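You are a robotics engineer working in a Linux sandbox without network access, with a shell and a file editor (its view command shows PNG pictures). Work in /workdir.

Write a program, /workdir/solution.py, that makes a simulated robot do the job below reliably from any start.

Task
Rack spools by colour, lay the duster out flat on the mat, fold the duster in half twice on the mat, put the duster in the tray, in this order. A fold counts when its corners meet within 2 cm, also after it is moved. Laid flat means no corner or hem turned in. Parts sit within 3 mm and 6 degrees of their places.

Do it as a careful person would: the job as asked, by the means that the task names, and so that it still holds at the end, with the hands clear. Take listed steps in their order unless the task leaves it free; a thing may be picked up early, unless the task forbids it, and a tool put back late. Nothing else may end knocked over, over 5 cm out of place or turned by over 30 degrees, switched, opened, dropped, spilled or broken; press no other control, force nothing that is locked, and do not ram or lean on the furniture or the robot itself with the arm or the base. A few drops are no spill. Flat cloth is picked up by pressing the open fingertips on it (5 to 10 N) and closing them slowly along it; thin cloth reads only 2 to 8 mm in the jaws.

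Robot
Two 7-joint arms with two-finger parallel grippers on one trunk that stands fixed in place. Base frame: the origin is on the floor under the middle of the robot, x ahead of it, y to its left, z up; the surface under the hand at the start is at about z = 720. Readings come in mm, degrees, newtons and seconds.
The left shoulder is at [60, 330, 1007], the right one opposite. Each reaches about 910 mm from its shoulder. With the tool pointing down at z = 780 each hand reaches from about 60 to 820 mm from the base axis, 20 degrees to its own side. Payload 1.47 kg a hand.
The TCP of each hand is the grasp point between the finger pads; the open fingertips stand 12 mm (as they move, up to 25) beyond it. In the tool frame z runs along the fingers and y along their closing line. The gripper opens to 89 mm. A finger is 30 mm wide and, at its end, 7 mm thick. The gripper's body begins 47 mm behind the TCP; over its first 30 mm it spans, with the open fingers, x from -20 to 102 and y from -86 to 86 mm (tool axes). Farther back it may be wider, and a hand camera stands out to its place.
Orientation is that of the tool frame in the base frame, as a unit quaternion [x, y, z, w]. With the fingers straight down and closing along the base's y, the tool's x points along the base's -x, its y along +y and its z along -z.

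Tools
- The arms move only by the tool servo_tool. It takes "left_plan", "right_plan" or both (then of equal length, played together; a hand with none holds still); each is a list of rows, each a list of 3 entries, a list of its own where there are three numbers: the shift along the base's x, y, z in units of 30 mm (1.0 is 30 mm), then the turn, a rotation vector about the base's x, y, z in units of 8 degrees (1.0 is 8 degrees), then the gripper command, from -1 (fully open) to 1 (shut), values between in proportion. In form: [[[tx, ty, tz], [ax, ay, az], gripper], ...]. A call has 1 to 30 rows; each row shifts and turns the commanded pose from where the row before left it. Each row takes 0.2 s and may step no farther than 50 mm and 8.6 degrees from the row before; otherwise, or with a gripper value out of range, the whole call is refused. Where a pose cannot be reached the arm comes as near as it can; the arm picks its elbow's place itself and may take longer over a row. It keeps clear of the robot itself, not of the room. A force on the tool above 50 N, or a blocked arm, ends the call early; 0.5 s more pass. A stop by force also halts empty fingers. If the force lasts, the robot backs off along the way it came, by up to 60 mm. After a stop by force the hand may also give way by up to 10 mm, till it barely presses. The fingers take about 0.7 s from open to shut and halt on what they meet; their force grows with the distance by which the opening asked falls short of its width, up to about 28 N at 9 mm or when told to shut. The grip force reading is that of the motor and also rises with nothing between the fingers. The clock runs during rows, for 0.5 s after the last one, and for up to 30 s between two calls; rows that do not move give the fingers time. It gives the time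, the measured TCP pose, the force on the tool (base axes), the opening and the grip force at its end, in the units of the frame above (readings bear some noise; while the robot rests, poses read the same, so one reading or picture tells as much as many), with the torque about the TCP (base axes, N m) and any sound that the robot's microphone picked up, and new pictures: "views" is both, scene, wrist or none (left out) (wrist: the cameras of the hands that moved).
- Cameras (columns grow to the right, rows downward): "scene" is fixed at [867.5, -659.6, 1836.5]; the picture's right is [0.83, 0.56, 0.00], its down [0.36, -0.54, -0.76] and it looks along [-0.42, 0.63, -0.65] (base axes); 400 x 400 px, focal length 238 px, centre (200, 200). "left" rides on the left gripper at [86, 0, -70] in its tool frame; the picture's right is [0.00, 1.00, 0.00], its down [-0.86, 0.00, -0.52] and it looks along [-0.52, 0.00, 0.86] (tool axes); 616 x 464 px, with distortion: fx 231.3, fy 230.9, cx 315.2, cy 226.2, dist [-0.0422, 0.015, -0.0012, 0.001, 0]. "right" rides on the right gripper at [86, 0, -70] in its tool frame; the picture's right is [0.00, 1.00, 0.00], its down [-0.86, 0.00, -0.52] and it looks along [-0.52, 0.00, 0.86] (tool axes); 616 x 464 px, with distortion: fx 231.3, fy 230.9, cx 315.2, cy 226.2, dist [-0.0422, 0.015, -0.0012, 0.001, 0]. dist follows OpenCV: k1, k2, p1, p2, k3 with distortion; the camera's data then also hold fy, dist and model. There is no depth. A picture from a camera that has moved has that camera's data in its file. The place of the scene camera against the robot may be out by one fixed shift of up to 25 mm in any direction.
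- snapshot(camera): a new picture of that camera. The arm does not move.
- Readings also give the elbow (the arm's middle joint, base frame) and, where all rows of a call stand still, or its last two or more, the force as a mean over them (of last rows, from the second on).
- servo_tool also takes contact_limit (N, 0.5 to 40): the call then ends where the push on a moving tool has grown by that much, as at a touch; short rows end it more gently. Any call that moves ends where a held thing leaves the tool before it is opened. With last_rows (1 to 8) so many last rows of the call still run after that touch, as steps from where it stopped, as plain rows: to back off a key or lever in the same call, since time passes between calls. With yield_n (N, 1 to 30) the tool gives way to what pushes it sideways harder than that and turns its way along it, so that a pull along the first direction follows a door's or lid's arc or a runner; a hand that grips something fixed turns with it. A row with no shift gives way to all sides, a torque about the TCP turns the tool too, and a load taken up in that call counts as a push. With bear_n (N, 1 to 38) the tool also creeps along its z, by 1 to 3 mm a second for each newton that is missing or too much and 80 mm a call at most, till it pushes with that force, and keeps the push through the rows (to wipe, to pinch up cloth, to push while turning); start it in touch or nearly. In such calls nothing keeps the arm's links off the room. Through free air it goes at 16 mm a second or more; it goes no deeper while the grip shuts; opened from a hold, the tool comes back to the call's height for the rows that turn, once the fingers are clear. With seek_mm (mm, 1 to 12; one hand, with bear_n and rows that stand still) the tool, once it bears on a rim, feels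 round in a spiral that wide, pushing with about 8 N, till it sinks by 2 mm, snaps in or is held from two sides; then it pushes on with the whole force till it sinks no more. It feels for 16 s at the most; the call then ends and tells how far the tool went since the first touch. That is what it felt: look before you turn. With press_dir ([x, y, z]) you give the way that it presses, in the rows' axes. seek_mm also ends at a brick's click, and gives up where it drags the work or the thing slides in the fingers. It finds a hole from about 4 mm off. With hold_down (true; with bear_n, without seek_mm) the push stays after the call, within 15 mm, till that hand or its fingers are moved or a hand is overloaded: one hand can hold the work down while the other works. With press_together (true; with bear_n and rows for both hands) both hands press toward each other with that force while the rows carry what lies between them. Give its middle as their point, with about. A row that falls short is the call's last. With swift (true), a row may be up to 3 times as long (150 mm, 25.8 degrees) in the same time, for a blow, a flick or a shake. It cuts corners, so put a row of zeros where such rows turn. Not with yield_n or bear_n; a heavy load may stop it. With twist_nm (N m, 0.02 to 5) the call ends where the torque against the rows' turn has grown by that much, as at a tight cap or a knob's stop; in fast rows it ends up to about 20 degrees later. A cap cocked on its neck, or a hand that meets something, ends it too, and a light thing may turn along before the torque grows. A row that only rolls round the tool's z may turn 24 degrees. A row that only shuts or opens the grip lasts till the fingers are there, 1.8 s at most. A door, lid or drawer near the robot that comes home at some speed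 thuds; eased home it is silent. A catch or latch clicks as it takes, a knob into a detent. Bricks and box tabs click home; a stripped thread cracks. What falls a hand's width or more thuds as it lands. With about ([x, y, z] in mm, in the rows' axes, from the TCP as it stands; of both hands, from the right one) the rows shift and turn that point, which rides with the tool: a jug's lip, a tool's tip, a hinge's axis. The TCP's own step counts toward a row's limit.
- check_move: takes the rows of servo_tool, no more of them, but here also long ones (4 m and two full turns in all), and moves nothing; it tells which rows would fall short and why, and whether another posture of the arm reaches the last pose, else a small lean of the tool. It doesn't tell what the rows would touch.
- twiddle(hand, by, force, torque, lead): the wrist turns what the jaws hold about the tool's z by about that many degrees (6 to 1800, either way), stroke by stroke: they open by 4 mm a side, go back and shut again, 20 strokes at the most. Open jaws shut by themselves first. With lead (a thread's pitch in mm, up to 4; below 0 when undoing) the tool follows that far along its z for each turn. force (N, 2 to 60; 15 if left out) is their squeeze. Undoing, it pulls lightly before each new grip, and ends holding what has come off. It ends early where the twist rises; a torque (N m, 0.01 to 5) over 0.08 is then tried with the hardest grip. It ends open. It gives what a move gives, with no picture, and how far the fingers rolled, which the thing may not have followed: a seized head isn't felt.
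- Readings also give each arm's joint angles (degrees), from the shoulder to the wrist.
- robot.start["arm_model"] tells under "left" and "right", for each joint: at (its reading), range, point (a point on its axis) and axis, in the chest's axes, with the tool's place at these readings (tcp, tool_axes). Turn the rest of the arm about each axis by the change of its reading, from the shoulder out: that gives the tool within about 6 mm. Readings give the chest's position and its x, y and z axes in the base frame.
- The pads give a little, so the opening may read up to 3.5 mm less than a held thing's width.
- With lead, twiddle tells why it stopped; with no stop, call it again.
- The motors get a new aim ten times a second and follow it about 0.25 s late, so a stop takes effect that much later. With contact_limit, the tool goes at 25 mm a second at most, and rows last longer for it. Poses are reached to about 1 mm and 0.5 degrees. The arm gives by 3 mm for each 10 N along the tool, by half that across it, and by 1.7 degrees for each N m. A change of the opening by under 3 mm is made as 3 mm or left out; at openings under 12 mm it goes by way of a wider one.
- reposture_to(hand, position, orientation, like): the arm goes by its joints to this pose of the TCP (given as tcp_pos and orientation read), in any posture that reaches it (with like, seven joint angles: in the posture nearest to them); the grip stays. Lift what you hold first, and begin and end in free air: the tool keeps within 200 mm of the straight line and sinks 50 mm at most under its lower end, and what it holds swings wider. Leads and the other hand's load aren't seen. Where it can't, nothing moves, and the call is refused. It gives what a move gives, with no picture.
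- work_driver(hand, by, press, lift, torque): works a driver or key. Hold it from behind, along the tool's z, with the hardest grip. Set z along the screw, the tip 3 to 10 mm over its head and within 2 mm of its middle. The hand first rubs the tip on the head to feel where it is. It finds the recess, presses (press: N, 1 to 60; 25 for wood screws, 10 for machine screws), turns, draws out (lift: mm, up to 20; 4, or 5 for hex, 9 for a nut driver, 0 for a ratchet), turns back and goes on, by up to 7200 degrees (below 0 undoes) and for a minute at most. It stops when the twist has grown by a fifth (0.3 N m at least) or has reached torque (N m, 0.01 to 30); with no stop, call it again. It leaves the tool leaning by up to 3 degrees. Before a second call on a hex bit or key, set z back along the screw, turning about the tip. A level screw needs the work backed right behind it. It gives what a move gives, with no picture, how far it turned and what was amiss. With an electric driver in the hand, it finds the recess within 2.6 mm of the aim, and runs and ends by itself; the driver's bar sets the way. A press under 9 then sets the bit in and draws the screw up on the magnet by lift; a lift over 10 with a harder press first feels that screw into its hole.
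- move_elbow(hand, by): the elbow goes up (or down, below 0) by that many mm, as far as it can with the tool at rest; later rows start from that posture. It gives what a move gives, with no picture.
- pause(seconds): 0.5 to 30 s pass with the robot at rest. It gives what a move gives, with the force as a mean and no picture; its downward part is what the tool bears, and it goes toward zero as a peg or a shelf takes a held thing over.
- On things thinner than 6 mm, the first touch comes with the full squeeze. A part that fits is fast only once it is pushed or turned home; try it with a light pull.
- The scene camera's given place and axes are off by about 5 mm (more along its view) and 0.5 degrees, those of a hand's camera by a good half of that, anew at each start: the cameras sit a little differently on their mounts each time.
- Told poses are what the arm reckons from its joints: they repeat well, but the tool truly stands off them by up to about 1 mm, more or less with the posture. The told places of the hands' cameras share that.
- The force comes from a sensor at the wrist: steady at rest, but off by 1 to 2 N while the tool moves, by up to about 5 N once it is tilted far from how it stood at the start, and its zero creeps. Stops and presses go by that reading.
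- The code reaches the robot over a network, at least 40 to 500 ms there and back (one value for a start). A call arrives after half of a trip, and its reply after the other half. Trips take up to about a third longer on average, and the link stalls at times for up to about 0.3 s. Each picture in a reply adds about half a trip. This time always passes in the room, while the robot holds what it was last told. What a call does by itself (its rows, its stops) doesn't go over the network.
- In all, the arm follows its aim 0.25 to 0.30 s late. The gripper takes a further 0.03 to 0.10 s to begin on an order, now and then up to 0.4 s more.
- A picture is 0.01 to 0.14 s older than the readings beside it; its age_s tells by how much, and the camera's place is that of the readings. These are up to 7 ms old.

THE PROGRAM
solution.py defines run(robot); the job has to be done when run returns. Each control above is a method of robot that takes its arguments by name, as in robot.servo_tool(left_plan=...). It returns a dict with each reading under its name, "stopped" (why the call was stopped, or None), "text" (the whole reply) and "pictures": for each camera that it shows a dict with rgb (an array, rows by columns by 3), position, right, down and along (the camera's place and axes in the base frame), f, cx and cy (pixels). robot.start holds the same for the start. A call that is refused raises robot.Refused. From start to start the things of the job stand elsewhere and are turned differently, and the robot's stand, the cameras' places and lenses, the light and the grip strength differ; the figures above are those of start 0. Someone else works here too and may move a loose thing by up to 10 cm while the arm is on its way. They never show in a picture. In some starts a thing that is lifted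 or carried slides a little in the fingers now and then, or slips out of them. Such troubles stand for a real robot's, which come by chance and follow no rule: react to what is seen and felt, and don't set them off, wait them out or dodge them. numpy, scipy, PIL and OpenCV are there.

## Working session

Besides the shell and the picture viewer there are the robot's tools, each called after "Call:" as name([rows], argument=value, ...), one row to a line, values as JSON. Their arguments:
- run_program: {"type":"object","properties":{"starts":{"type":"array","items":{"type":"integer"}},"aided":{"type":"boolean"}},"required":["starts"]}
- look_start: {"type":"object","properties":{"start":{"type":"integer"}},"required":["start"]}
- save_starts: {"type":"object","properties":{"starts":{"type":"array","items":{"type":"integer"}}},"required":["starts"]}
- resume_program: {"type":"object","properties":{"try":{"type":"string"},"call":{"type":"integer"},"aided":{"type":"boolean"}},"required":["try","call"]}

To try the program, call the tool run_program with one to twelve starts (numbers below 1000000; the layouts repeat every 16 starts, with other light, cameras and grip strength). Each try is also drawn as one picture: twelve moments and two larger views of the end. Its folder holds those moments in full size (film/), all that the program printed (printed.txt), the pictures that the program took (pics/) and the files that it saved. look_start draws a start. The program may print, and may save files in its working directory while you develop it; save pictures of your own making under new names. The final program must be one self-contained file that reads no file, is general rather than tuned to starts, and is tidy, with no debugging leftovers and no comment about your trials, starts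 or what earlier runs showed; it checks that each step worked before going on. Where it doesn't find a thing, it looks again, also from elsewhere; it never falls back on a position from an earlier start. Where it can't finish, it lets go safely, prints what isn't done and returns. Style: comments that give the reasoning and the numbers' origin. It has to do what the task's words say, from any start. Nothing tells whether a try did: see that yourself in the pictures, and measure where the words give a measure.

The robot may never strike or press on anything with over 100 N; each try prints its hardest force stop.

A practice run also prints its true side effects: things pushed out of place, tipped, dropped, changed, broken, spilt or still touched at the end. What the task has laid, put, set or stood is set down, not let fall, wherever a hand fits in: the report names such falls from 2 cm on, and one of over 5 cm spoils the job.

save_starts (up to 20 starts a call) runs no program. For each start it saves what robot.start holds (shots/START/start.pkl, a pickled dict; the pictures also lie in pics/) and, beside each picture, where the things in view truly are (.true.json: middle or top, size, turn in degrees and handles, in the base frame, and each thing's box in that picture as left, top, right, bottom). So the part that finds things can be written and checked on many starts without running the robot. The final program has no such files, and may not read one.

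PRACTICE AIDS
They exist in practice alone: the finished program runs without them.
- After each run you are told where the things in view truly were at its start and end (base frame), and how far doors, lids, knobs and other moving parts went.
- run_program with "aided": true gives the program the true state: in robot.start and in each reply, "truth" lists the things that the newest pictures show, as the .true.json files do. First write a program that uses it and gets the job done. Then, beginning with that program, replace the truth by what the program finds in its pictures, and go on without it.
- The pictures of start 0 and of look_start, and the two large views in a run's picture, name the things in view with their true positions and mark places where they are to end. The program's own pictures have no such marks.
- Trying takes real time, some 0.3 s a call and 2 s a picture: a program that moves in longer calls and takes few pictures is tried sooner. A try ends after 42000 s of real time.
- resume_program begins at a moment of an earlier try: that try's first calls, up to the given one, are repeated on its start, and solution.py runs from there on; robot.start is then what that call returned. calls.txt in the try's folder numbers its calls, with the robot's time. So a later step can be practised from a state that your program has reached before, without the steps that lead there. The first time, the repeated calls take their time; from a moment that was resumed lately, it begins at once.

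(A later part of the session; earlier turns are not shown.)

```bash
cd /workdir; cat src/a_core.py src/b_see.py
```

```text
from collections import namedtuple
from contextlib import suppress
from itertools import combinations

import numpy as np
import cv2
from scipy.optimize import least_squares, linear_sum_assignment
from scipy.spatial.transform import Rotation as Rot

L, R = HANDS = ("left", "right")
SIDE = {L: 1.0, R: -1.0}
OTHER = {L: R, R: L}
SHOULDER = {L: np.array([60.0, 330.0, 1007.0]), R: np.array([60.0, -330.0, 1007.0])}
DOWN = Rot.from_quat([0, 1, 0, 0])
OPEN = 89.0
TABLE_Z = 720.0
MAT_Z = 723.0
SQUARE = np.array([[-1.0, -1.0], [1.0, -1.0], [1.0, 1.0], [-1.0, 1.0]])


class Trouble(Exception):
    """A step did not work out; the caller lets go, looks again and decides anew."""


def V(*a):
    return np.array(a, float)


def norm(v):
    return float(np.linalg.norm(v))


def unit(v):
    return np.asarray(v, float) / (norm(v) + 1e-12)


def perp(v):
    return V(-v[1], v[0])


def heading(v):
    return float(np.degrees(np.arctan2(v[1], v[0])))


def direction(deg):
    return V(np.cos(np.radians(deg)), np.sin(np.radians(deg)))


def wrap(deg):
    return (deg + 180) % 360 - 180


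def attitude(yaw, lean=(0, 0)):
    """Tool orientation. yaw: the heading the hand camera looks to. lean: the way (xy) and degrees the fingertips swing out."""
    return Rot.from_rotvec([lean[1], -lean[0], 0], degrees=True) * Rot.from_euler("z", yaw, degrees=True) * DOWN


def azimuth(h, p):
    return heading(np.asarray(p[:2]) - SHOULDER[h][:2])


def wind(h, yaw, p):
    """The yaw's value within the one turn that the last joint allows; its stop lies where the camera faces the shoulder."""
    return azimuth(h, p) + (yaw - azimuth(h, p)) % 360 - (0 if h == L else 360)


def yaw_room(h, yaw, p):
    """Degrees left between this (wound) yaw and the last joint's nearer stop."""
    rel = (yaw - azimuth(h, p)) * SIDE[h]
    return min(rel, 360 - rel) - 5


def stretch_of(h, p, lean):
    """Shoulder to wrist, mm. The wrist lies 247 mm up the tool and 76 mm toward the shoulder; 648 is the arm's full stretch."""
    z = attitude(0, lean).apply([0, 0, 1])
    w = np.asarray(p, float) - 247 * z - SHOULDER[h]
    return norm(w - 76 * unit(w - (w @ z) * z))


def lean_for(h, p, along=None, base=(0, 0), limit=628):
    """The least outward lean (only along the given line, if any) that brings p within reach."""
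    out = unit(np.asarray(p[:2], float) - SHOULDER[h][:2])
    if along is not None:
        out = along * np.sign(along @ out)
    for a in range(0, 81, 2):
        lean = base + out * a
        if stretch_of(h, p, lean) <= limit:
            break
    return lean


def tip_length(w):
    """How far the fingertips stand beyond the TCP; the linkage swings them forward as they shut."""
    return float(np.interp(w, [0, 36, 50, 70, 84, 89], [26, 25, 23.5, 19.7, 15, 12]))


def tips_at(xy, z, yaw, lean, w):
    """The aim that puts the middle of the fingertips over xy and their lowest edge at z."""
    ax = attitude(yaw, lean).as_matrix()
    tip = ax[:, 2] * tip_length(w)
    low = abs(ax[2, 0]) * 15 + abs(ax[2, 1]) * (w / 2 + 7)
    return dict(p=V(xy[0] - tip[0], xy[1] - tip[1], z + low - tip[2]), yaw=yaw, lean=V(*lean), w=w)


def apart(a, b):
    """The room between two hands (place, yaw, lean), each taken as two balls: its body and its camera."""
    a, b = (pose[:3] + attitude(pose[3], pose[4:6]).apply([[0, 0, -60], [75, 0, -60]]) for pose in (a, b))
    return (np.linalg.norm(a[:, None] - b, axis=2) - np.add.outer((60, 30), (60, 30))).min()


class Arms:
    """Moves the hands through lists of aims, and keeps the newest readings and pictures."""

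    def __init__(self, robot):
        self.robot = robot
        self.last = robot.pause(seconds=0.5)
        self.pictures = dict(robot.start["pictures"])
        self.mount = {h: np.zeros(6) for h in HANDS}
        self.asked = {h: 0.0 if self.gap(h) < 12 else self.gap(h) for h in HANDS}
        self.rack = None

    def view(self, h):
        return View(self.pictures[h], self.mount[h])

    def pos(self, h):
        return V(*self.last[h + "_tcp_pos"])

    def rot(self, h):
        return Rot.from_quat(self.last[h + "_orientation"])

    def gap(self, h):
        return self.last[h + "_grip_width"]

    def force(self, h):
        return V(*self.last[h + "_ft_force"])

    def tips(self, h):
        return self.pos(h) + self.rot(h).apply([0, 0, tip_length(self.gap(h))])

    def yaw_lean(self, h):
        z = self.rot(h).apply([0, 0, 1])
        lean = unit(z[:2]) * np.degrees(np.arccos(np.clip(-z[2], -1, 1)))
        yaw = heading((attitude(0, lean) * DOWN.inv()).inv().apply(self.rot(h).apply([-1, 0, 0])))
        by_joint = azimuth(h, self.pos(h)) + (180 + self.last[h + "_joint angles"][6]) * SIDE[h]
        return by_joint + wrap(yaw - by_joint), lean

    def call(self, name, **kw):
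        reply = getattr(self.robot, name)(**kw)
        self.pictures.update(reply.get("pictures") or {})
        if name not in ("snapshot", "check_move"):
            self.last = reply
        return reply

    def room(self, p, yaw, lean, w):
        """How far a hand's body stays above the height of the tray's rim, and all of the hand from the filled rack."""
        if self.rack is None:
            return 99.0
        rail = [[x, y * (55 + 0.35 * w), -47] for x in (-20, 20) for y in (-1, 1)]
        camera = [[x, y, z] for x in (60, 102) for y in (-20, 20) for z in (-47, -90)]
        tips = [[x, y * (w / 2 + 7), tip_length(w)] for x in (-15, 15) for y in (-1, 1)]
        pts = p + attitude(yaw, lean).apply(rail + camera + tips)
        a, b = self.rack
        foot = a + np.outer(np.clip((pts - a) @ unit(b - a), 0, norm(b - a)), unit(b - a))
        aside = np.linalg.norm((pts - foot)[:, :2], axis=1)
        return min(pts[:-4, 2].min() - TRAY_RIM_Z, np.maximum(aside - 30, pts[:, 2] - a[2]).min())

    def rows(self, legs, step, turn):
        """A leg maps hands to aims: p (place), z (height), d (shift), yaw, lean, w (opening); "rows" and "step" slow it."""
        path = {h: [np.r_[self.pos(h), self.yaw_lean(h)[0], self.yaw_lean(h)[1], self.asked[h]]] for h in HANDS}
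        for leg in legs:
            goal, n = {}, leg.get("rows", 1)
            for h in HANDS:
                g, aim = path[h][-1].copy(), leg.get(h, {})
                g[:3] = aim.get("p", g[:3]) + aim.get("d", 0)
                g[2], g[3], g[4:6], g[6] = aim.get("z", g[2]), aim.get("yaw", g[3]), aim.get("lean", g[4:6]), aim.get("w", g[6])
                e = g - path[h][-1]
                n = max(n, int(np.ceil(norm(e[:3]) / leg.get("step", step))), int(np.ceil((abs(e[3]) + norm(e[4:6])) / turn)))
                goal[h] = g
            for h in HANDS:
                path[h] += list(np.linspace(path[h][-1], goal[h], n + 1)[1:])
        rows = {h: [] for h in HANDS if any(h in leg for leg in legs)}
        for h in rows:
            rooms = [min(self.room(a[:3], a[3], a[4:6], a[6]), apart(a, b)) for a, b in zip(path[h], path[OTHER[h]])]
            if min(rooms) < 8: log("   ~ room", _state["n"] + 2, h, round(rooms[0]), round(min(rooms)), path[h][np.argmin(rooms)].round().tolist())  # dev
            if min(rooms) < min(rooms[0], 1) - 1:
                raise Trouble("a hand has no room for its move")
            for a, b in zip(path[h], path[h][1:]):
                spin = (attitude(b[3], b[4:6]) * attitude(a[3], a[4:6]).inv()).as_rotvec(degrees=True)
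                rows[h].append([((b - a)[:3] / 30).tolist(), (spin / 8).tolist(), float(np.clip(1 - 2 * b[6] / OPEN, -1, 1))])
        return rows

    def move(self, *legs, step=40.0, turn=8.0, views="none", may_stop=False, **options):
        """Plays the legs. A stop or a pose out of reach raises Trouble, unless a stop is what the move is for."""
        rows = self.rows(legs, step, turn)
        total = len(next(iter(rows.values())))
        for i in range(0, total, 30):
            plan = {h + "_plan": rows[h][i:i + 30] for h in rows}
            reply = self.call("servo_tool", views=views if i + 30 >= total else "none", **plan, **options)
            short = "out of reach" in reply["text"]
            for h in rows:
                self.asked[h] = (1 - plan[h + "_plan"][-1][2]) * OPEN / 2
                if (short or reply["stopped"]) and abs(self.asked[h] - self.gap(h)) > 8 and self.asked[h] > 0:
                    self.asked[h] = self.gap(h) if self.gap(h) > 12 else 0.0
            if short or (reply["stopped"] and not may_stop):
                raise Trouble(reply["stopped"] or "out of reach")
            if reply["stopped"]:
                break
        return reply

    def travel(self, *legs, **options):
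        """A quick move through free air; the still row at its end stops it from cutting the corner."""
        return self.move(*legs, {h: {} for h in HANDS if any(h in leg for leg in legs)}, step=100, turn=22, swift=True, **options)

    def tidy(self, h):
        """In high, free air: puts right an elbow that has drifted aside or a wrist that has turned over; either would soon meet a joint's stop."""
        joints, p = self.last[h + "_joint angles"], self.pos(h)
        if abs(joints[2]) > 60 or abs(joints[4]) > 75:
            like = [-SIDE[h] * azimuth(h, p), 10, 0, 100, 0, 75, wrap((self.yaw_lean(h)[0] - azimuth(h, p)) * SIDE[h] - 180)]
            with suppress(self.robot.Refused):
                self.call("reposture_to", hand=h, position=p.tolist(), orientation=self.rot(h).as_quat().tolist(), like=like)
            log("   tidy", h, joints, self.last[h + "_joint angles"])  # dev

    def withdraw(self):
        """Opens both hands and lifts them clear, as far as they get."""
        for h in HANDS:
            with suppress(Trouble):
                self.move({h: dict(w=max(self.gap(h), 40))}, {h: dict(z=max(self.pos(h)[2], 930), lean=lean_for(h, V(*self.pos(h)[:2], 930)))})
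            if self.pos(h)[2] > 880:
                self.tidy(h)


def level(xy, z):
    xy = np.asarray(xy, float)
    return np.concatenate([xy, np.full(xy.shape[:-1] + (1,), z)], -1)


class View:
    """One picture with its camera: maps between pixels and the base frame."""

    def __init__(self, pic, mount=(0, 0, 0, 0, 0, 0)):
        """mount: how far the camera sits off its told place, in its own axes: three shifts (mm), three turns (degrees)."""
        self.rgb = np.asarray(pic["rgb"])
        told = np.array([pic["right"], pic["down"], pic["along"]], float)
        self.eye = V(*pic["position"]) + V(*mount[:3]) @ told
        self.axes = Rot.from_rotvec(mount[3:], degrees=True).as_matrix().T @ told
        self.K = np.array([[pic["f"], 0, pic["cx"] - 0.5], [0, pic.get("fy", pic["f"]), pic["cy"] - 0.5], [0, 0, 1.0]])
        self.dist = np.array(pic.get("dist", np.zeros(5)), float)

    def pixels(self, pts):
        q = (np.asarray(pts, float) - self.eye) @ self.axes.T
        depth = np.maximum(q[..., 2], 1e-6)
        x, y = q[..., 0] / depth, q[..., 1] / depth
        outside = x * x + y * y > 4.0
        x, y = np.where(outside, 3.0, x), np.where(outside, 3.0, y)
        r2 = x * x + y * y
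        k1, k2, p1, p2, k3 = self.dist
        k = 1 + r2 * (k1 + r2 * (k2 + r2 * k3))
        u = x * k + 2 * p1 * x * y + p2 * (r2 + 2 * x * x)
        v = y * k + p1 * (r2 + 2 * y * y) + 2 * p2 * x * y
        return np.stack([self.K[0, 0] * u + self.K[0, 2], self.K[1, 1] * v + self.K[1, 2]], -1)

    def rays(self, px):
        n = cv2.undistortPointsIter(np.asarray(px, float).reshape(-1, 1, 2), self.K, self.dist, None, None, (3, 20, 1e-9)).reshape(-1, 2)
        return np.c_[n, np.ones(len(n))] @ self.axes

    def on_plane(self, px, z):
        d = self.rays(px)
        return self.eye + d * ((z - self.eye[2]) / d[:, 2])[:, None]

    def sample(self, pts):
        """The colours at these points of the room (an array of rows by columns by 3), and which of them the picture shows."""
        px = self.pixels(pts).astype(np.float32)
        return cv2.remap(self.rgb, px, None, cv2.INTER_CUBIC), cv2.remap(self.clear(), px, None, cv2.INTER_LINEAR) == 255

    def clear(self):
        """Pixels that the hand's own open fingers and body leave free."""
        v, u = np.indices(self.rgb.shape[:2])
        du, dv = abs(u - self.K[0, 2]), v - self.K[1, 2]
        return ((dv < 35) | ((du < 66) & (dv < 170))).astype(np.uint8) * 255


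class Plan:
    """A grid on a level z, rows along x and columns along y, onto which pictures are redrawn as seen from straight above."""

    def __init__(self, centre, half, z, scale=1.0):
        half = np.broadcast_to(half, 2)
        self.z, self.scale = z, scale
        self.origin = np.asarray(centre[:2], float) - half
        self.xy = np.stack(np.meshgrid(*[self.origin[i] + scale * np.arange(int(2 * half[i] / scale) + 1) for i in (0, 1)], indexing="ij"), -1)

    def draw(self, view):
        """The picture on this grid, and where it shows anything."""
        return view.sample(level(self.xy, self.z))

    def mm(self, col_row):
        return self.origin + self.scale * np.asarray(col_row, float)[..., ::-1]

    def cell(self, xy):
        return ((np.asarray(xy, float)[..., :2] - self.origin) / self.scale)[..., ::-1]


def yellowness(rgb):
    c = rgb.astype(np.float32) + 4
    return (c[..., 0] + c[..., 1] - 2 * c[..., 2]) / c.sum(-1)


def largest(mask):
    n, label, stats, _ = cv2.connectedComponentsWithStats(mask.astype(np.uint8))
    return label == 1 + np.argmax(stats[1:, 4]) if n > 1 else mask


class Outline:
    """The duster's shape on the table, from one or two pictures."""

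    def __init__(self, views, mat, z=724.5):
        self.views, self.shapes = views, []
        self.plan = plan = Plan(mat[:2] + V(0, 170), (320, 440), z)
        on_mat = abs(plan.xy - mat[:2]).max(-1) < 176
        for view in views:
            rgb, clear = plan.draw(view)
            soft = cv2.GaussianBlur(rgb, (0, 0), 1.0)
            yellow = yellowness(soft)
            sheen = cv2.erode(((yellow > 0.28) | (on_mat & (yellow > 0.05))).astype(np.uint8), np.ones((5, 5))) > 0
            self.shapes.append((clear & ((yellow > 0.28) | sheen) & (soft[..., 1] > 0.62 * soft[..., 0]), clear))
        votes, seen = np.sum(self.shapes, 0)
        mask = cv2.morphologyEx(((votes == seen) & (seen > 0)).astype(np.uint8), cv2.MORPH_OPEN, np.ones((3, 3)))
        rims = cv2.findContours(mask, cv2.RETR_EXTERNAL, cv2.CHAIN_APPROX_NONE)[0]
        if not rims or max(map(cv2.contourArea, rims)) < 3000:
            raise Trouble("the duster is not in view")
        rim = max(rims, key=cv2.contourArea)
        self.mask = cv2.drawContours(np.zeros_like(mask), [rim], -1, 1, -1)
        self.area = float(self.mask.sum())
        self.whole = not np.any(cv2.dilate(self.mask, np.ones((7, 7))) & (seen == 0))
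        self.centre = plan.xy[self.mask > 0].mean(0)
        self.depth = cv2.distanceTransform(self.mask, cv2.DIST_L2, 5)
        self.rim = plan.mm(rim[:, 0])
        self.polygon = plan.mm(cv2.approxPolyDP(rim, 6.0, True)[:, 0])
        if cv2.contourArea(self.polygon.astype(np.float32), True) < 0:
            self.polygon = self.polygon[::-1]

    def inside(self, xy):
        """How far a point lies within the outline, 0 if outside."""
        c, r = np.round(self.plan.cell(xy)).astype(int)
        return float(self.depth[r, c]) if 0 <= r < self.depth.shape[0] and 0 <= c < self.depth.shape[1] else 0.0

    def wedge(self, tip, radius=40):
        """The way into the cloth from a point of the rim, and the angle that the cloth fills there."""
        pts = self.plan.xy[self.mask > 0]
        near = pts[np.linalg.norm(pts - tip, axis=1) < radius]
        return unit(near.mean(0) - tip), len(near) / (np.pi * radius ** 2) * 360

    def corners(self):
        """The four rim points that span the most: near right, far right, far left, near left."""
        hull = cv2.approxPolyDP(cv2.convexHull(self.rim.astype(np.float32)), 1.5, True)[:, 0].astype(float)
        quads = hull[np.array(list(combinations(range(len(hull)), 4)))]
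        d1, d2 = quads[:, 2] - quads[:, 0], quads[:, 3] - quads[:, 1]
        quad = quads[np.argmax(abs(d1[:, 0] * d2[:, 1] - d1[:, 1] * d2[:, 0]))]
        quad = quad[np.argsort([heading(c - quad.mean(0)) for c in quad])]
        return np.roll(quad, -np.argmax([np.sum(np.roll(quad, -k, 0) * SQUARE) for k in range(4)]), 0)

    def tips(self):
        """The same four corners of a nearly open duster, also where one only peeps out from a pleat: the sharp bends near the diagonals."""
        disc = cv2.getStructuringElement(cv2.MORPH_ELLIPSE, (33, 33)).astype(np.float32)
        col, row = self.plan.cell(self.rim).round().astype(int).T
        angle = cv2.filter2D(self.mask.astype(np.float32), -1, disc * 360 / disc.sum())[row, col]
        box = cv2.boxPoints(cv2.minAreaRect(self.rim.astype(np.float32)))
        rim, ways = self.rim - box.mean(0), [unit(max(box - box.mean(0), key=lambda c: c @ way)) for way in SQUARE]
        return np.array([self.rim[np.argmin(angle + 2 * abs(rim @ perp(u)) - rim @ u)] for u in ways])

    def best_corner(self, cost=lambda c: 0):
        """The rim point most like a true corner: square close up and farther in, and standing well out. With the way in from it."""
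        def fault(c):
            return abs(self.wedge(c, 12)[1] - 100) + abs(self.wedge(c, 26)[1] - 90) - 0.25 * norm(c - self.centre) + cost(c)
        tip = min(map(self.sharpen, self.polygon), key=fault)
        return tip, self.wedge(tip, 26)[0]

    def sharpen(self, rough):
        """The very tip of the bend near this point of the rim."""
        inward = self.wedge(rough, 26)[0]
        return min(self.rim[np.linalg.norm(self.rim - rough, axis=1) < 10], key=lambda c: c @ inward)

    def frame(self):
        """Where the straight lines along the four sides cross, how far the rim stays from each crossing, and the deepest dent in a side."""
        quad, lines, dent = self.corners(), [], 0.0
        for a, b in zip(quad, np.roll(quad, -1, 0)):
            i, j = sorted(np.linalg.norm(self.rim - c, axis=1).argmin() for c in (a, b))
            arc = min(self.rim[i:j], np.r_[self.rim[j:], self.rim[:i]], key=len)
            u = unit(b - a)
            along, inward = ((arc - a) @ np.c_[u, perp(u)]).T
            side = keep = (along > 12) & (along < norm(b - a) - 12)
            if side.sum() < 20:
                raise Trouble("the duster has no four sides")
            for _ in range(4):
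                line = np.polyfit(along[keep], inward[keep], 1)
                off = inward - np.polyval(line, along)
                keep = side & (off < np.percentile(off[side], 60) + 0.5)
            lines.append((a + perp(u) * line[1], u + perp(u) * line[0]))
            dent = max(dent, off[side].max())
        quad = np.array([p + d * np.linalg.solve(np.c_[d, -e], q - p)[0] for (p, d), (q, e) in zip(lines, np.roll(lines, 1, 0))])
        return quad, np.linalg.norm(self.rim - quad[:, None], axis=2).min(1), dent

    def lift(self, tip):
        """How high a tip stands: the more slantwise from within a camera sees it, the farther out it appears."""
        out, near = unit(tip - self.centre), np.linalg.norm(self.plan.xy - tip, axis=2) < 30
        sights = [((tip - view.eye[:2]) @ out / (view.eye[2] - self.plan.z), np.sort(self.plan.xy[largest(shape & near)] @ out)[-4])
                  for view, (shape, clear) in zip(self.views, self.shapes) if clear[near].all() and shape[near].sum() > 50]
        return np.polyfit(*np.transpose(sights), 1)[0] if len(sights) > 1 else 0.0

    def layers(self):
        """For a folded duster, on the two sides that meet at its near right corner: how far the top ends short, and the width across."""
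        tip, found = self.corners()[0], []
        for end, sign in zip(self.corners()[[1, 3]], (1, -1)):
            u = unit(end - tip)
            along, across = (self.rim - tip) @ u, (self.rim - tip) @ perp(u)
            near = (along > 15) & (along < 75) & (abs(across) < 20)
            slope, shift = np.polyfit(along[near], across[near], 1)
            p, u = tip + perp(u) * shift, unit(u + perp(u) * slope)
            inward, steps = perp(u) * sign, []
            along, across = np.arange(15, 61.0)[:, None, None], np.arange(40.0)[:, None]
            for slope in np.arange(-0.2, 0.11, 0.05):
                xy = p + along * u + (across + slope * along) * inward
                grey = self.views[0].sample(level(xy, self.plan.z + 1))[0][..., :2].mean((0, 2))
                beyond = np.r_[grey[8:], [grey[-1]] * 4]
                rise = (grey[4:] - grey[:-4] - 0.5 * (beyond - grey[4:]).clip(0)) / grey[4:]
                steps += [(r, at) for r, at in zip(rise, across[2:-2, 0]) if at + slope * 60 > 6]
            rise, at = max(steps)
            depth = (self.rim[abs((self.rim - p) @ u - 35) < 10] - p) @ inward
            found.append((at if rise > 0.028 else 0.0, np.median(depth[depth > 70]) - np.median(depth[depth < 70])))
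        return np.array(found).T
```

```bash
cd /workdir; sed -n 228,305p src/c_cloth.py; cat src/z_dev.py src/r9.py src/r10.py; cat dev/s.sh dev/cv.sh
```

```text
        return tip, o.wedge(tip)[0]

    def double(self, o):
        """Takes two opposite corners, draws them apart and lays the duster down as a triangle; the left hand keeps hold."""
        arms, mat = self.arms, self.mat
        tries, swapped, least = 2 * self.take_hold(o), False, 378

        def both(x, height):
            return {h: self.hold_at(h, mat + V(x, 35 + SIDE[h] * (span - 25) / 2), height, 270 if h == L else -90) for h in HANDS}
        for _ in range(8):
            self.park(R)
            tip, inward = self.trail()
            if not tries or norm(tip - arms.tips(L)[:2]) < (205 if swapped else 300):
                self.let_go(L)
                self.park(R)
                self.take_tip(L, tip, inward)
                tries, swapped = 2, True
                continue
            self.pinch(R, tip + inward * 22, heading(-inward), 56, inward * 8)
            span = norm((arms.tips(L) - arms.tips(R))[:2]) + 10
            self.carry({h: dict(d=V(0, -SIDE[h] * 7, 40)) for h in HANDS} | {"step": 20}, both(min(520 - mat[0], 0), 250), step=30)
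            for force in (2.5, 5):
                span = self.tauten(400, 25, force)
                say(f"span {span:.0f}")  # dev
                self.shake(HANDS, V(1, 0))
                if span > least:
                    self.bias = span > 383
                    self.carry(both(120, 260), *[both(80 - run, height) for run, height in self.arc(195)], step=30)
                    return self.let_go(R)
            self.let_go(R)
            tries, swapped, least = tries - 1, False, least - 8
        raise Trouble("the duster stays bunched")

    def take_across(self, tip, inward):
        """The right hand pinches a corner with its fingers closing along the diagonal."""
        self.pinch(R, tip + inward * VAR.get('inset', 28), heading(perp(inward)), 48, inward * 4)

    def take_apex(self):
        """Two corners lie at the triangle's apex: swings the upper one aside about the held corner and pinches it."""
        first = self.glance(R, "triangle")
        apex = first.rim[np.argmax(first.rim[:, 0])]
        hem = apex - self.arms.tips(L)[:2]
        back, hem = np.clip(norm(hem) - 180, 55, 90), unit(hem)
        spot = apex - hem * back - perp(hem) * 45
        clear = 0
        for k in range(3):
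            start = spot + perp(hem) * clear
            self.drag({R: Stroke(start, start + perp(hem) * (60 if k == 0 else 40), 0)})
            o = self.glance(R, "drawn")
            tip = o.sharpen(o.rim[np.argmax(o.rim @ (perp(hem) + 0.5 * hem))])
            clear = np.linalg.norm(first.rim - tip, axis=1).min()
            say(f"advance {clear:.0f} {o.wedge(tip, 26)[1]:.0f}")  # dev
            if clear > 30 - 10 * k:
                return self.take_across(tip, o.wedge(tip)[0])
        raise Trouble("the upper corner does not come free")

    def spread(self):
        """Lifts the duster by the two neighbouring corners that the hands hold, and lays it out away from the robot."""
        arms, mat = self.arms, self.mat
        grip, edge = arms.tips(L)[:2], (arms.tips(L) - arms.tips(R))[:2]
        span, turn = norm(edge) - 10, 87 - heading(edge)
        yaw = {h: arms.yaw_lean(h)[0] for h in HANDS}

        def both(xy, height, part, up):
            across = direction(87 - turn * (1 - part))
            at = {L: xy, R: xy - across * span}
            base = {L: -perp(across) * min(60 * up, np.degrees(np.arcsin(np.clip((xy[0] - 215) / 273, 0, 1)))), R: across * 45 * up}
            yaws = {L: yaw[L] + turn * part, R: yaw[R] + turn * part + 45 * up}
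            z = {L: MAT_Z + height, R: MAT_Z + height - 25 * up}
            return {h: tips_at(at[h], z[h], yaws[h], lean_for(h, V(*at[h], z[h] + 26), base=base[h]), 0) for h in HANDS}
        hang, start = V(510, mat[1] + 146), mat + V(-157, 146)
        self.carry(both(grip, 60, 0, 0.1) | {"step": 20}, both((grip + hang) / 2, 200, 0.5, 0.6), both(hang, 320, 1, 1), step=30)
        span = self.tauten(280, 10) - 10
        self.shake(HANDS, V(1, 0))
        arms.call("snapshot", camera="scene"); say_cloth("hanging"); say_joints()  # dev
        self.carry(both(start, 290, 1, 1), {h: {} for h in HANDS} | {"rows": 4})
        legs = []
        for run, height in ((0, 262), (22, 225), (80, 190), (150, 155), (215, 112), (265, 62), (295, 15)):


# ---- development hooks
import json, time
_T0 = time.time()
VAR = {}
_state = dict(n=0, truth=None, arms=None)


def log(*a):
    with open("log.txt", "a") as f:
        print(*a, file=f)


def _save(name, p, truth):
    open("p" + name + ".png", "wb").write(cv2.imencode(".png", np.asarray(p["rgb"])[:, :, ::-1])[1].tobytes())
    d = {k: (v.tolist() if hasattr(v, "tolist") else v) for k, v in p.items() if k != "rgb"}
    d["truth"] = truth
    d["mount"] = _state["arms"].mount.get(name.split("_")[1], np.zeros(6)).tolist()
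    d["tag"] = _state.get("tag", "")
    json.dump(d, open("p" + name + ".json", "w"))


_call = Arms.call


def _traced(self, name, **kw):
    r = _call(self, name, **kw)
    _state["n"] += 1
    _state["arms"] = self
    if r.get("pictures"):
        _state["truth"] = r.get("truth")
        for c, p in r["pictures"].items():
            _save(f"{_state['n'] + 1:03d}_{c}", p, r.get("truth"))
    if name not in ("snapshot", "check_move"):
        extra = [l for l in r["text"].split("\n") if not l.startswith(("left_", "right_", "chest", "t:", "left joints", "right joints", "stops so far"))]
        if extra and extra[0] != "taken":
            log("   !", _state["n"] + 1, " ".join(extra)[:300])
    return r


Arms.call = _traced


def truth(name, src=None):
    return [x for x in (src or _state["truth"] or []) if x["name"] == name]


def say(tag, hands=()):
    a = _state["arms"]
    s = f"[{_state['n'] + 1} t={a.last['t']:.0f}] {tag}"
    for h in hands:
        y, l = a.yaw_lean(h)
        s += f" | {h[0]} {np.round(a.pos(h)).astype(int).tolist()} y{y:.0f} l{l[0]:.0f},{l[1]:.0f} F{a.last[h + '_ft_force']} g{a.gap(h)}"
    log(s)


def say_cloth(tag, o=None):
    d = truth("duster")
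    s = f"{tag}" + (f" area {o.area / 1000:.1f}" if o is not None else "")
    if d:
        d = d[0]
        s += f" open {d['lies_open']} top {d['top_z']:.0f} " + str([[int(v) for v in c] for c in d["own_corners"]]).replace(" ", "")
    say(s)


def say_spool(tag):
    a = _state["arms"]
    s = tag
    for t in (_state["truth"] or []):
        if t["name"] == "spool" and "centre" in t and norm(V(*t["centre"]) - a.pos(R)) < 45:
            s += f" true {(V(*t['centre']) - a.pos(R)).round(1)} tilt {t.get('tilt')}"
    say(s + f" g{a.gap(R)}")


def say_joints():
    a = _state["arms"]
    log("   joints", *[np.round(a.last[h + "_joint angles"]).astype(int).tolist() for h in HANDS])


def peek(tag):
    _state["arms"].call("snapshot", camera="scene")
    say_cloth(tag)


def run(robot):
    arms = Arms(robot)
    _state["arms"] = arms  # dev
    left = ["rack the spools by colour", "lay the duster flat, fold it twice and put it in the tray"]
    try:
        mat = find_mat(arms)
        duster, spools = Duster(arms, mat), Spools(arms, mat)
        duster.park(L)
        if spools.rack_all():
            say("SPOOLS True")  # dev
            left.pop(0)
            arms.rack = [spools.pegs[i][0] + V(0, 0, SPOOL_H) for i in (0, -1)]
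            log("rack", [c.round(1).tolist() for c in arms.rack])  # dev
            if duster.fold_and_stow(8):
                say("DUSTER True")  # dev
                left.pop(0)
    except (Trouble, robot.Refused) as trouble:
        print("Stopped:", trouble)
    arms.withdraw()
    print("Not done: " + "; ".join(left) if left else "Done.")


def run(robot):
    arms = Arms(robot)
    _state["arms"] = arms  # dev
    mat = find_mat(arms)
    duster = Duster(arms, mat)
    arms.rack = [V(mat[0] + dx, mat[1] - 230, 790) for dx in (-150, 160)]
    say(f"DUSTER {duster.fold_and_stow(2)}")
    arms.withdraw()
#!/bin/bash
python3 /workdir/dev/sm.py "$@" | sed 's/ ~[0-9]* [LR] -*[0-9]* -*[0-9]*//g; s/![0-9]* stopped in row [0-9]* (\([a-z]*\) hand): the held thing left the[ to]*/!slip\1 /g; s/ pk@[0-9]*=/ pk/g'
#!/bin/bash
cd /workdir; (echo "VAR = dict($2)"; cat dev/x/$1.py) > /tmp/body.py; dev/res2.sh ${3:-099} /tmp/body.py
```

```bash
cd /workdir; cat src/c_bench.py; cat dev/fo.py dev/tk.py; ls; ls runs 2>/dev/null | tail -5
```

```text
RIM_Z = MAT_Z - 1.5


def blueness(rgb):
    c = rgb.astype(np.float32) + 4
    return (c[..., 2] - c[..., 0]) / c.sum(-1)


def rough_mat(views):
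    """The big blue square on the table: x, y, turn and half side, good to some millimetres. None if it isn't seen whole."""
    plan = Plan((600, 0), (400, 700), MAT_Z, 3.0)
    mask = np.zeros(plan.xy.shape[:2], bool)
    for view in views:
        rgb, clear = plan.draw(view)
        blue = cv2.GaussianBlur(blueness(rgb), (0, 0), 1.0)
        mask |= clear & (blue > np.median(blue[clear]) + 0.08) & (rgb[..., 1] > rgb[..., 0])
    mask = cv2.morphologyEx(mask.astype(np.uint8), cv2.MORPH_OPEN, np.ones((9, 9)))
    for rim in sorted(cv2.findContours(mask, cv2.RETR_EXTERNAL, cv2.CHAIN_APPROX_NONE)[0], key=cv2.contourArea, reverse=True):
        centre, size, turn = cv2.minAreaRect(plan.mm(rim[:, 0]).astype(np.float32))
        if 300 < min(size) and max(size) < 1.1 * min(size) and 9 * cv2.contourArea(rim) > 0.7 * size[0] * size[1]:
            return V(*centre, (turn + 45) % 90 - 45, np.mean(size) / 2)
    return None


def mat_edges(view, mat):
    """Pixels on the mat's four sides, with the side's number. Mat and table differ most in red."""
    across = np.arange(-14, 14.1, 0.5)
    found = []
    for side in range(4):
        out = direction(mat[2] + 90 * side)
        xy = mat[:2] + np.arange(15 - mat[3], mat[3] - 14, 10)[:, None, None] * perp(out) + (mat[3] + across)[:, None] * out
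        rgb, clear = view.sample(level(xy, RIM_Z))
        red = cv2.blur(rgb[..., 0].astype(np.float32), (3, 1))
        for i in np.flatnonzero(clear.all(1)):
            k = 8 + np.argmax(red[i, 12:-4] - red[i, 4:-12])
            inner, outer = rgb[i, k - 8:k - 5].mean(0), rgb[i, k + 6:k + 9].mean(0)
            if outer[0] > 1.4 * inner[0] and blueness(inner) > blueness(outer) + 0.08 and yellowness(outer) < 0.2:
                share = np.clip((red[i, k - 6:k + 7] - inner[0]) / (outer[0] - inner[0]), 0, 1)
                found.append((*view.pixels(level(xy[i, k] + out * 0.5 * (6.5 - share.sum()), RIM_Z)), side))
    return np.array(found).reshape(-1, 3)


def fit_mounts(shots, mat):
    """The two cameras' mounts and the mat that make its sides fall together in all pictures. shots: (hand, picture)."""
    edges = [mat_edges(View(pic), mat) for _, pic in shots]

    def misses(q):
        out = [q[:12] / np.tile([3, 3, 3, 0.4, 0.4, 0.4], 2)]
        for (h, pic), e in zip(shots, edges):
            if len(e):
                xy = View(pic, q[:12].reshape(2, 6)[HANDS.index(h)]).on_plane(e[:, :2], RIM_Z)[:, :2]
                out.append(np.sum((xy - q[12:14]) * direction(q[14] + 90 * e[:, 2]).T, 1) - q[15])
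        return np.concatenate(out)
    fit = least_squares(misses, np.r_[np.zeros(12), mat], loss="soft_l1", f_scale=0.7, diff_step=1e-4)
    miss = abs(fit.fun[12:])
    log("calibration", np.round(fit.x, 2).tolist(), [len(e) for e in edges], np.percentile(miss, [50, 90]).round(2))  # dev
    if len(miss) < 200 or np.median(miss) > 1.0:
        raise Trouble("the mat's sides do not agree between the pictures")
    return dict(zip(HANDS, fit.x[:12].reshape(2, 6))), fit.x[12:]


def look_from(arms, places):
    """places: hand -> (x, y, z, yaw). The still rows let the arm come to rest, as a picture is older than its pose."""
    aims = {}
    for h, (*p, yaw) in places.items():
        room = np.clip((yaw - azimuth(h, p)) * SIDE[h], 20, 340)
        aims[h] = dict(p=V(*p), yaw=azimuth(h, p) + room * SIDE[h], lean=lean_for(h, p), w=OPEN)
    arms.travel(aims, {h: {} for h in aims} | {"rows": 4}, views="wrist")
    for h in places:
        if places[h][2] > 990:
            arms.tidy(h)
    return [arms.view(h) for h in places]


def find_mat(arms):
    """Finds the mat and, from its sides as seen from three ways and heights, how the hand cameras truly sit."""
    for x, y in ((480, 0), (520, 200), (520, -200)):
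        mat = rough_mat(look_from(arms, {h: (x, y + 200 * SIDE[h], 1130, 0) for h in HANDS}))
        if mat is not None:
            break
    else:
        raise Trouble("no mat is in sight")
    shots = [(h, arms.pictures[h]) for h in HANDS]
    for ahead, aside, z, yaw in ((10, 160, 1000, 170), (-30, 130, 880, 270)):
        look_from(arms, {h: (mat[0] + ahead, mat[1] + aside * SIDE[h], z, yaw * SIDE[h]) for h in HANDS})
        shots += [(h, arms.pictures[h]) for h in HANDS]
    arms.mount, mat = fit_mounts(shots, mat)
    return mat


TRAY_SIDE, TRAY_RIM_Z = 225.0, 742.0


def tray_in(view, mat):
    """The red square in this picture, drawn at the height of its rim: x, y and turn. None if it isn't seen whole."""
    plan = Plan(mat[:2] + V(50, 250), (330, 450), TRAY_RIM_Z, 1.5)
    rgb, clear = plan.draw(view)
    c = cv2.GaussianBlur(rgb, (0, 0), 1.0).astype(np.float32) + 4
    red = clear & (c[..., 0] - c[..., 1] > 0.28 * c.sum(-1))
    for rim in cv2.findContours(red.astype(np.uint8), cv2.RETR_EXTERNAL, cv2.CHAIN_APPROX_NONE)[0]:
        centre, size, turn = cv2.minAreaRect(plan.mm(rim[:, 0]).astype(np.float32))
        if max(abs(V(*size) - TRAY_SIDE)) < 25:
            return V(*centre, (turn + 45) % 90 - 45)
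    return None


def look_down(arms, xy, z):
    """The left camera's picture of this spot from nearly straight above."""
    return look_from(arms, {L: (xy[0], xy[1] + 30, z, 90)})[0]


def find_tray(arms, mat):
    """From straight above only the rim shows in the tray's outline, so a first sight from anywhere is followed by one from there."""
    for place in ((60, 300), (0, 150), (0, 450), (100, 0)):
        tray = tray_in(look_down(arms, mat[:2] + place, 1080), mat)
        if tray is not None and (tray := tray_in(look_down(arms, tray, 980), mat)) is not None:
            say(f"tray {tray.round(1)}")  # dev
            return tray
    raise Trouble("the tray is not in sight")


def from_tray(tray, xy):
    """How far points lie from the tray's middle along its sides, whichever way is farther; 105 mm is its inner wall."""
    d = np.asarray(xy, float) - tray[:2]
    return np.maximum(abs(d @ direction(tray[2])), abs(d @ direction(tray[2] + 90)))
import sys,re,glob,numpy as np
# fo.py RUN [starts]: true corners at each fold stage, ordered FL,NL,NR,FR as laid, relative to FR
run=sys.argv[1]
for d in sorted(glob.glob(f'runs/{run}_start*'),key=lambda d:int(d.split('start')[-1])):
    s=d.split('start')[-1]
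    if sys.argv[2:] and s not in sys.argv[2:]: continue
    order=None; last=None
    for l in open(d+'/log.txt'):
        m=re.match(r'\[(\d+) t=\d+\] (.*?) (?:area \S+ )?open (\S+) top (\d+) (\[\[.*\]\])',l)
        if 'FLAT' in l and last is not None:
            c=last[1]; u=c[:,:2]-c[:,:2].mean(0)
            order=[int(np.argmax(u@w)) for w in ((1,1),(-1,1),(-1,-1),(1,-1))]
            c=c[order]; sd=np.linalg.norm((c-np.roll(c,-1,0))[:,:2],axis=1); dg=[np.linalg.norm((c[i]-c[i+2])[:2]) for i in (0,1)]
            a=c[0]-c[1]+c[3]-c[2]
            print(f's{s} @{last[0]} FLAT {order} sides {sd.round()} diag {np.round(dg)} z {c[:,2]-723} top {last[2]-723} turn {np.degrees(np.arctan2(a[1],a[0])):.1f}')
        if 'TROUBLE' in l:
            if order: print('      X',l.split('TROUBLE')[1].split('|')[0])
            order=None
        if order and ('width' in l or 'layers' in l or 'pinch' in l): print('      ',re.sub(r'F\[.*?\]','',l.strip())[:150])
        if m:
            c=np.array(eval(m.group(5))); last=(m.group(1),c,int(m.group(4)))
            if order and m.group(2).startswith(('fold 1','packet','missed')):
                c=c[order]
                if m.group(2).startswith('packet'): print(f'    @{m.group(1)} {m.group(2)[:15]}',f'{np.linalg.norm(c[:,None]-c,axis=2).max():.0f}',str((c-c[3]).tolist()[:3]).replace(' ',''),'top',int(m.group(4))-723, 'at',c[3])
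                else: print(f'    @{m.group(1)} {m.group(2)} FL-NL',c[0]-c[1],'FR-NR',c[3]-c[2],'NL',c[1],'NR',c[2])
import sys,re,glob,numpy as np
# tk.py RUNS : tip heights at FLAT (FL,NL,NR,FR), seen lifts/gaps/angles, and corner offsets after fold 1 and fold 2
for run in sys.argv[1:]:
  for d in sorted(glob.glob(f'runs/{run}_start*'),key=lambda d:int(d.split('start')[-1])):
    s=d.split('start')[-1]; order=None; last=None; seen=''; cur=None
    for l in open(d+'/log.txt'):
        m=re.match(r'\[(\d+) t=\d+\] (.*?) (?:area \S+ )?open (\S+) top (\d+) (\[\[.*\]\])',l)
        if 'sides' in l:
            g=lambda k:(lambda a:[int(float(a[i])) for i in (2,3,0,1)])(re.search(k+r' \[(.*?)\]',l).group(1).replace(',',' ').split()) if k+' [' in l else ''
            seen=f"lf{g('lifts')} gp{g('gaps')} an{g('angles')}".replace(', ',',')
        if 'FLAT' in l and last is not None:
            c=last; u=c[:,:2]-c[:,:2].mean(0)
            order=[int(np.argmax(u@w)) for w in ((1,1),(-1,1),(-1,-1),(1,-1))]
            cur=f"{run}s{s} z{(c[order,2]-723).tolist()} {seen}".replace(', ',',')
        if 'TROUBLE' in l:
            if cur: print(cur,'X',l.split('TROUBLE')[1].split('|')[0][:30])
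            cur=None
        if m:
            c=last=np.array(eval(m.group(5)))
            if cur and m.group(2).startswith('fold 1'):
                c=c[order]; cur+=f" | F1 {np.linalg.norm(c[0]-c[1]):.0f},{np.linalg.norm(c[3]-c[2]):.0f}"
            if cur and m.group(2).startswith('packet'):
                c=c[order]; print(cur,'|',f'{np.linalg.norm(c[:,None]-c,axis=2).max():.0f}',str((c-c[3]).tolist()[:3]).replace(' ','')); cur=None
__pycache__
dev
mk.sh
pics
runs
shots
solution.py
src
start0
122_start99
123_start94
124_start92
125_start96
126_start94
```

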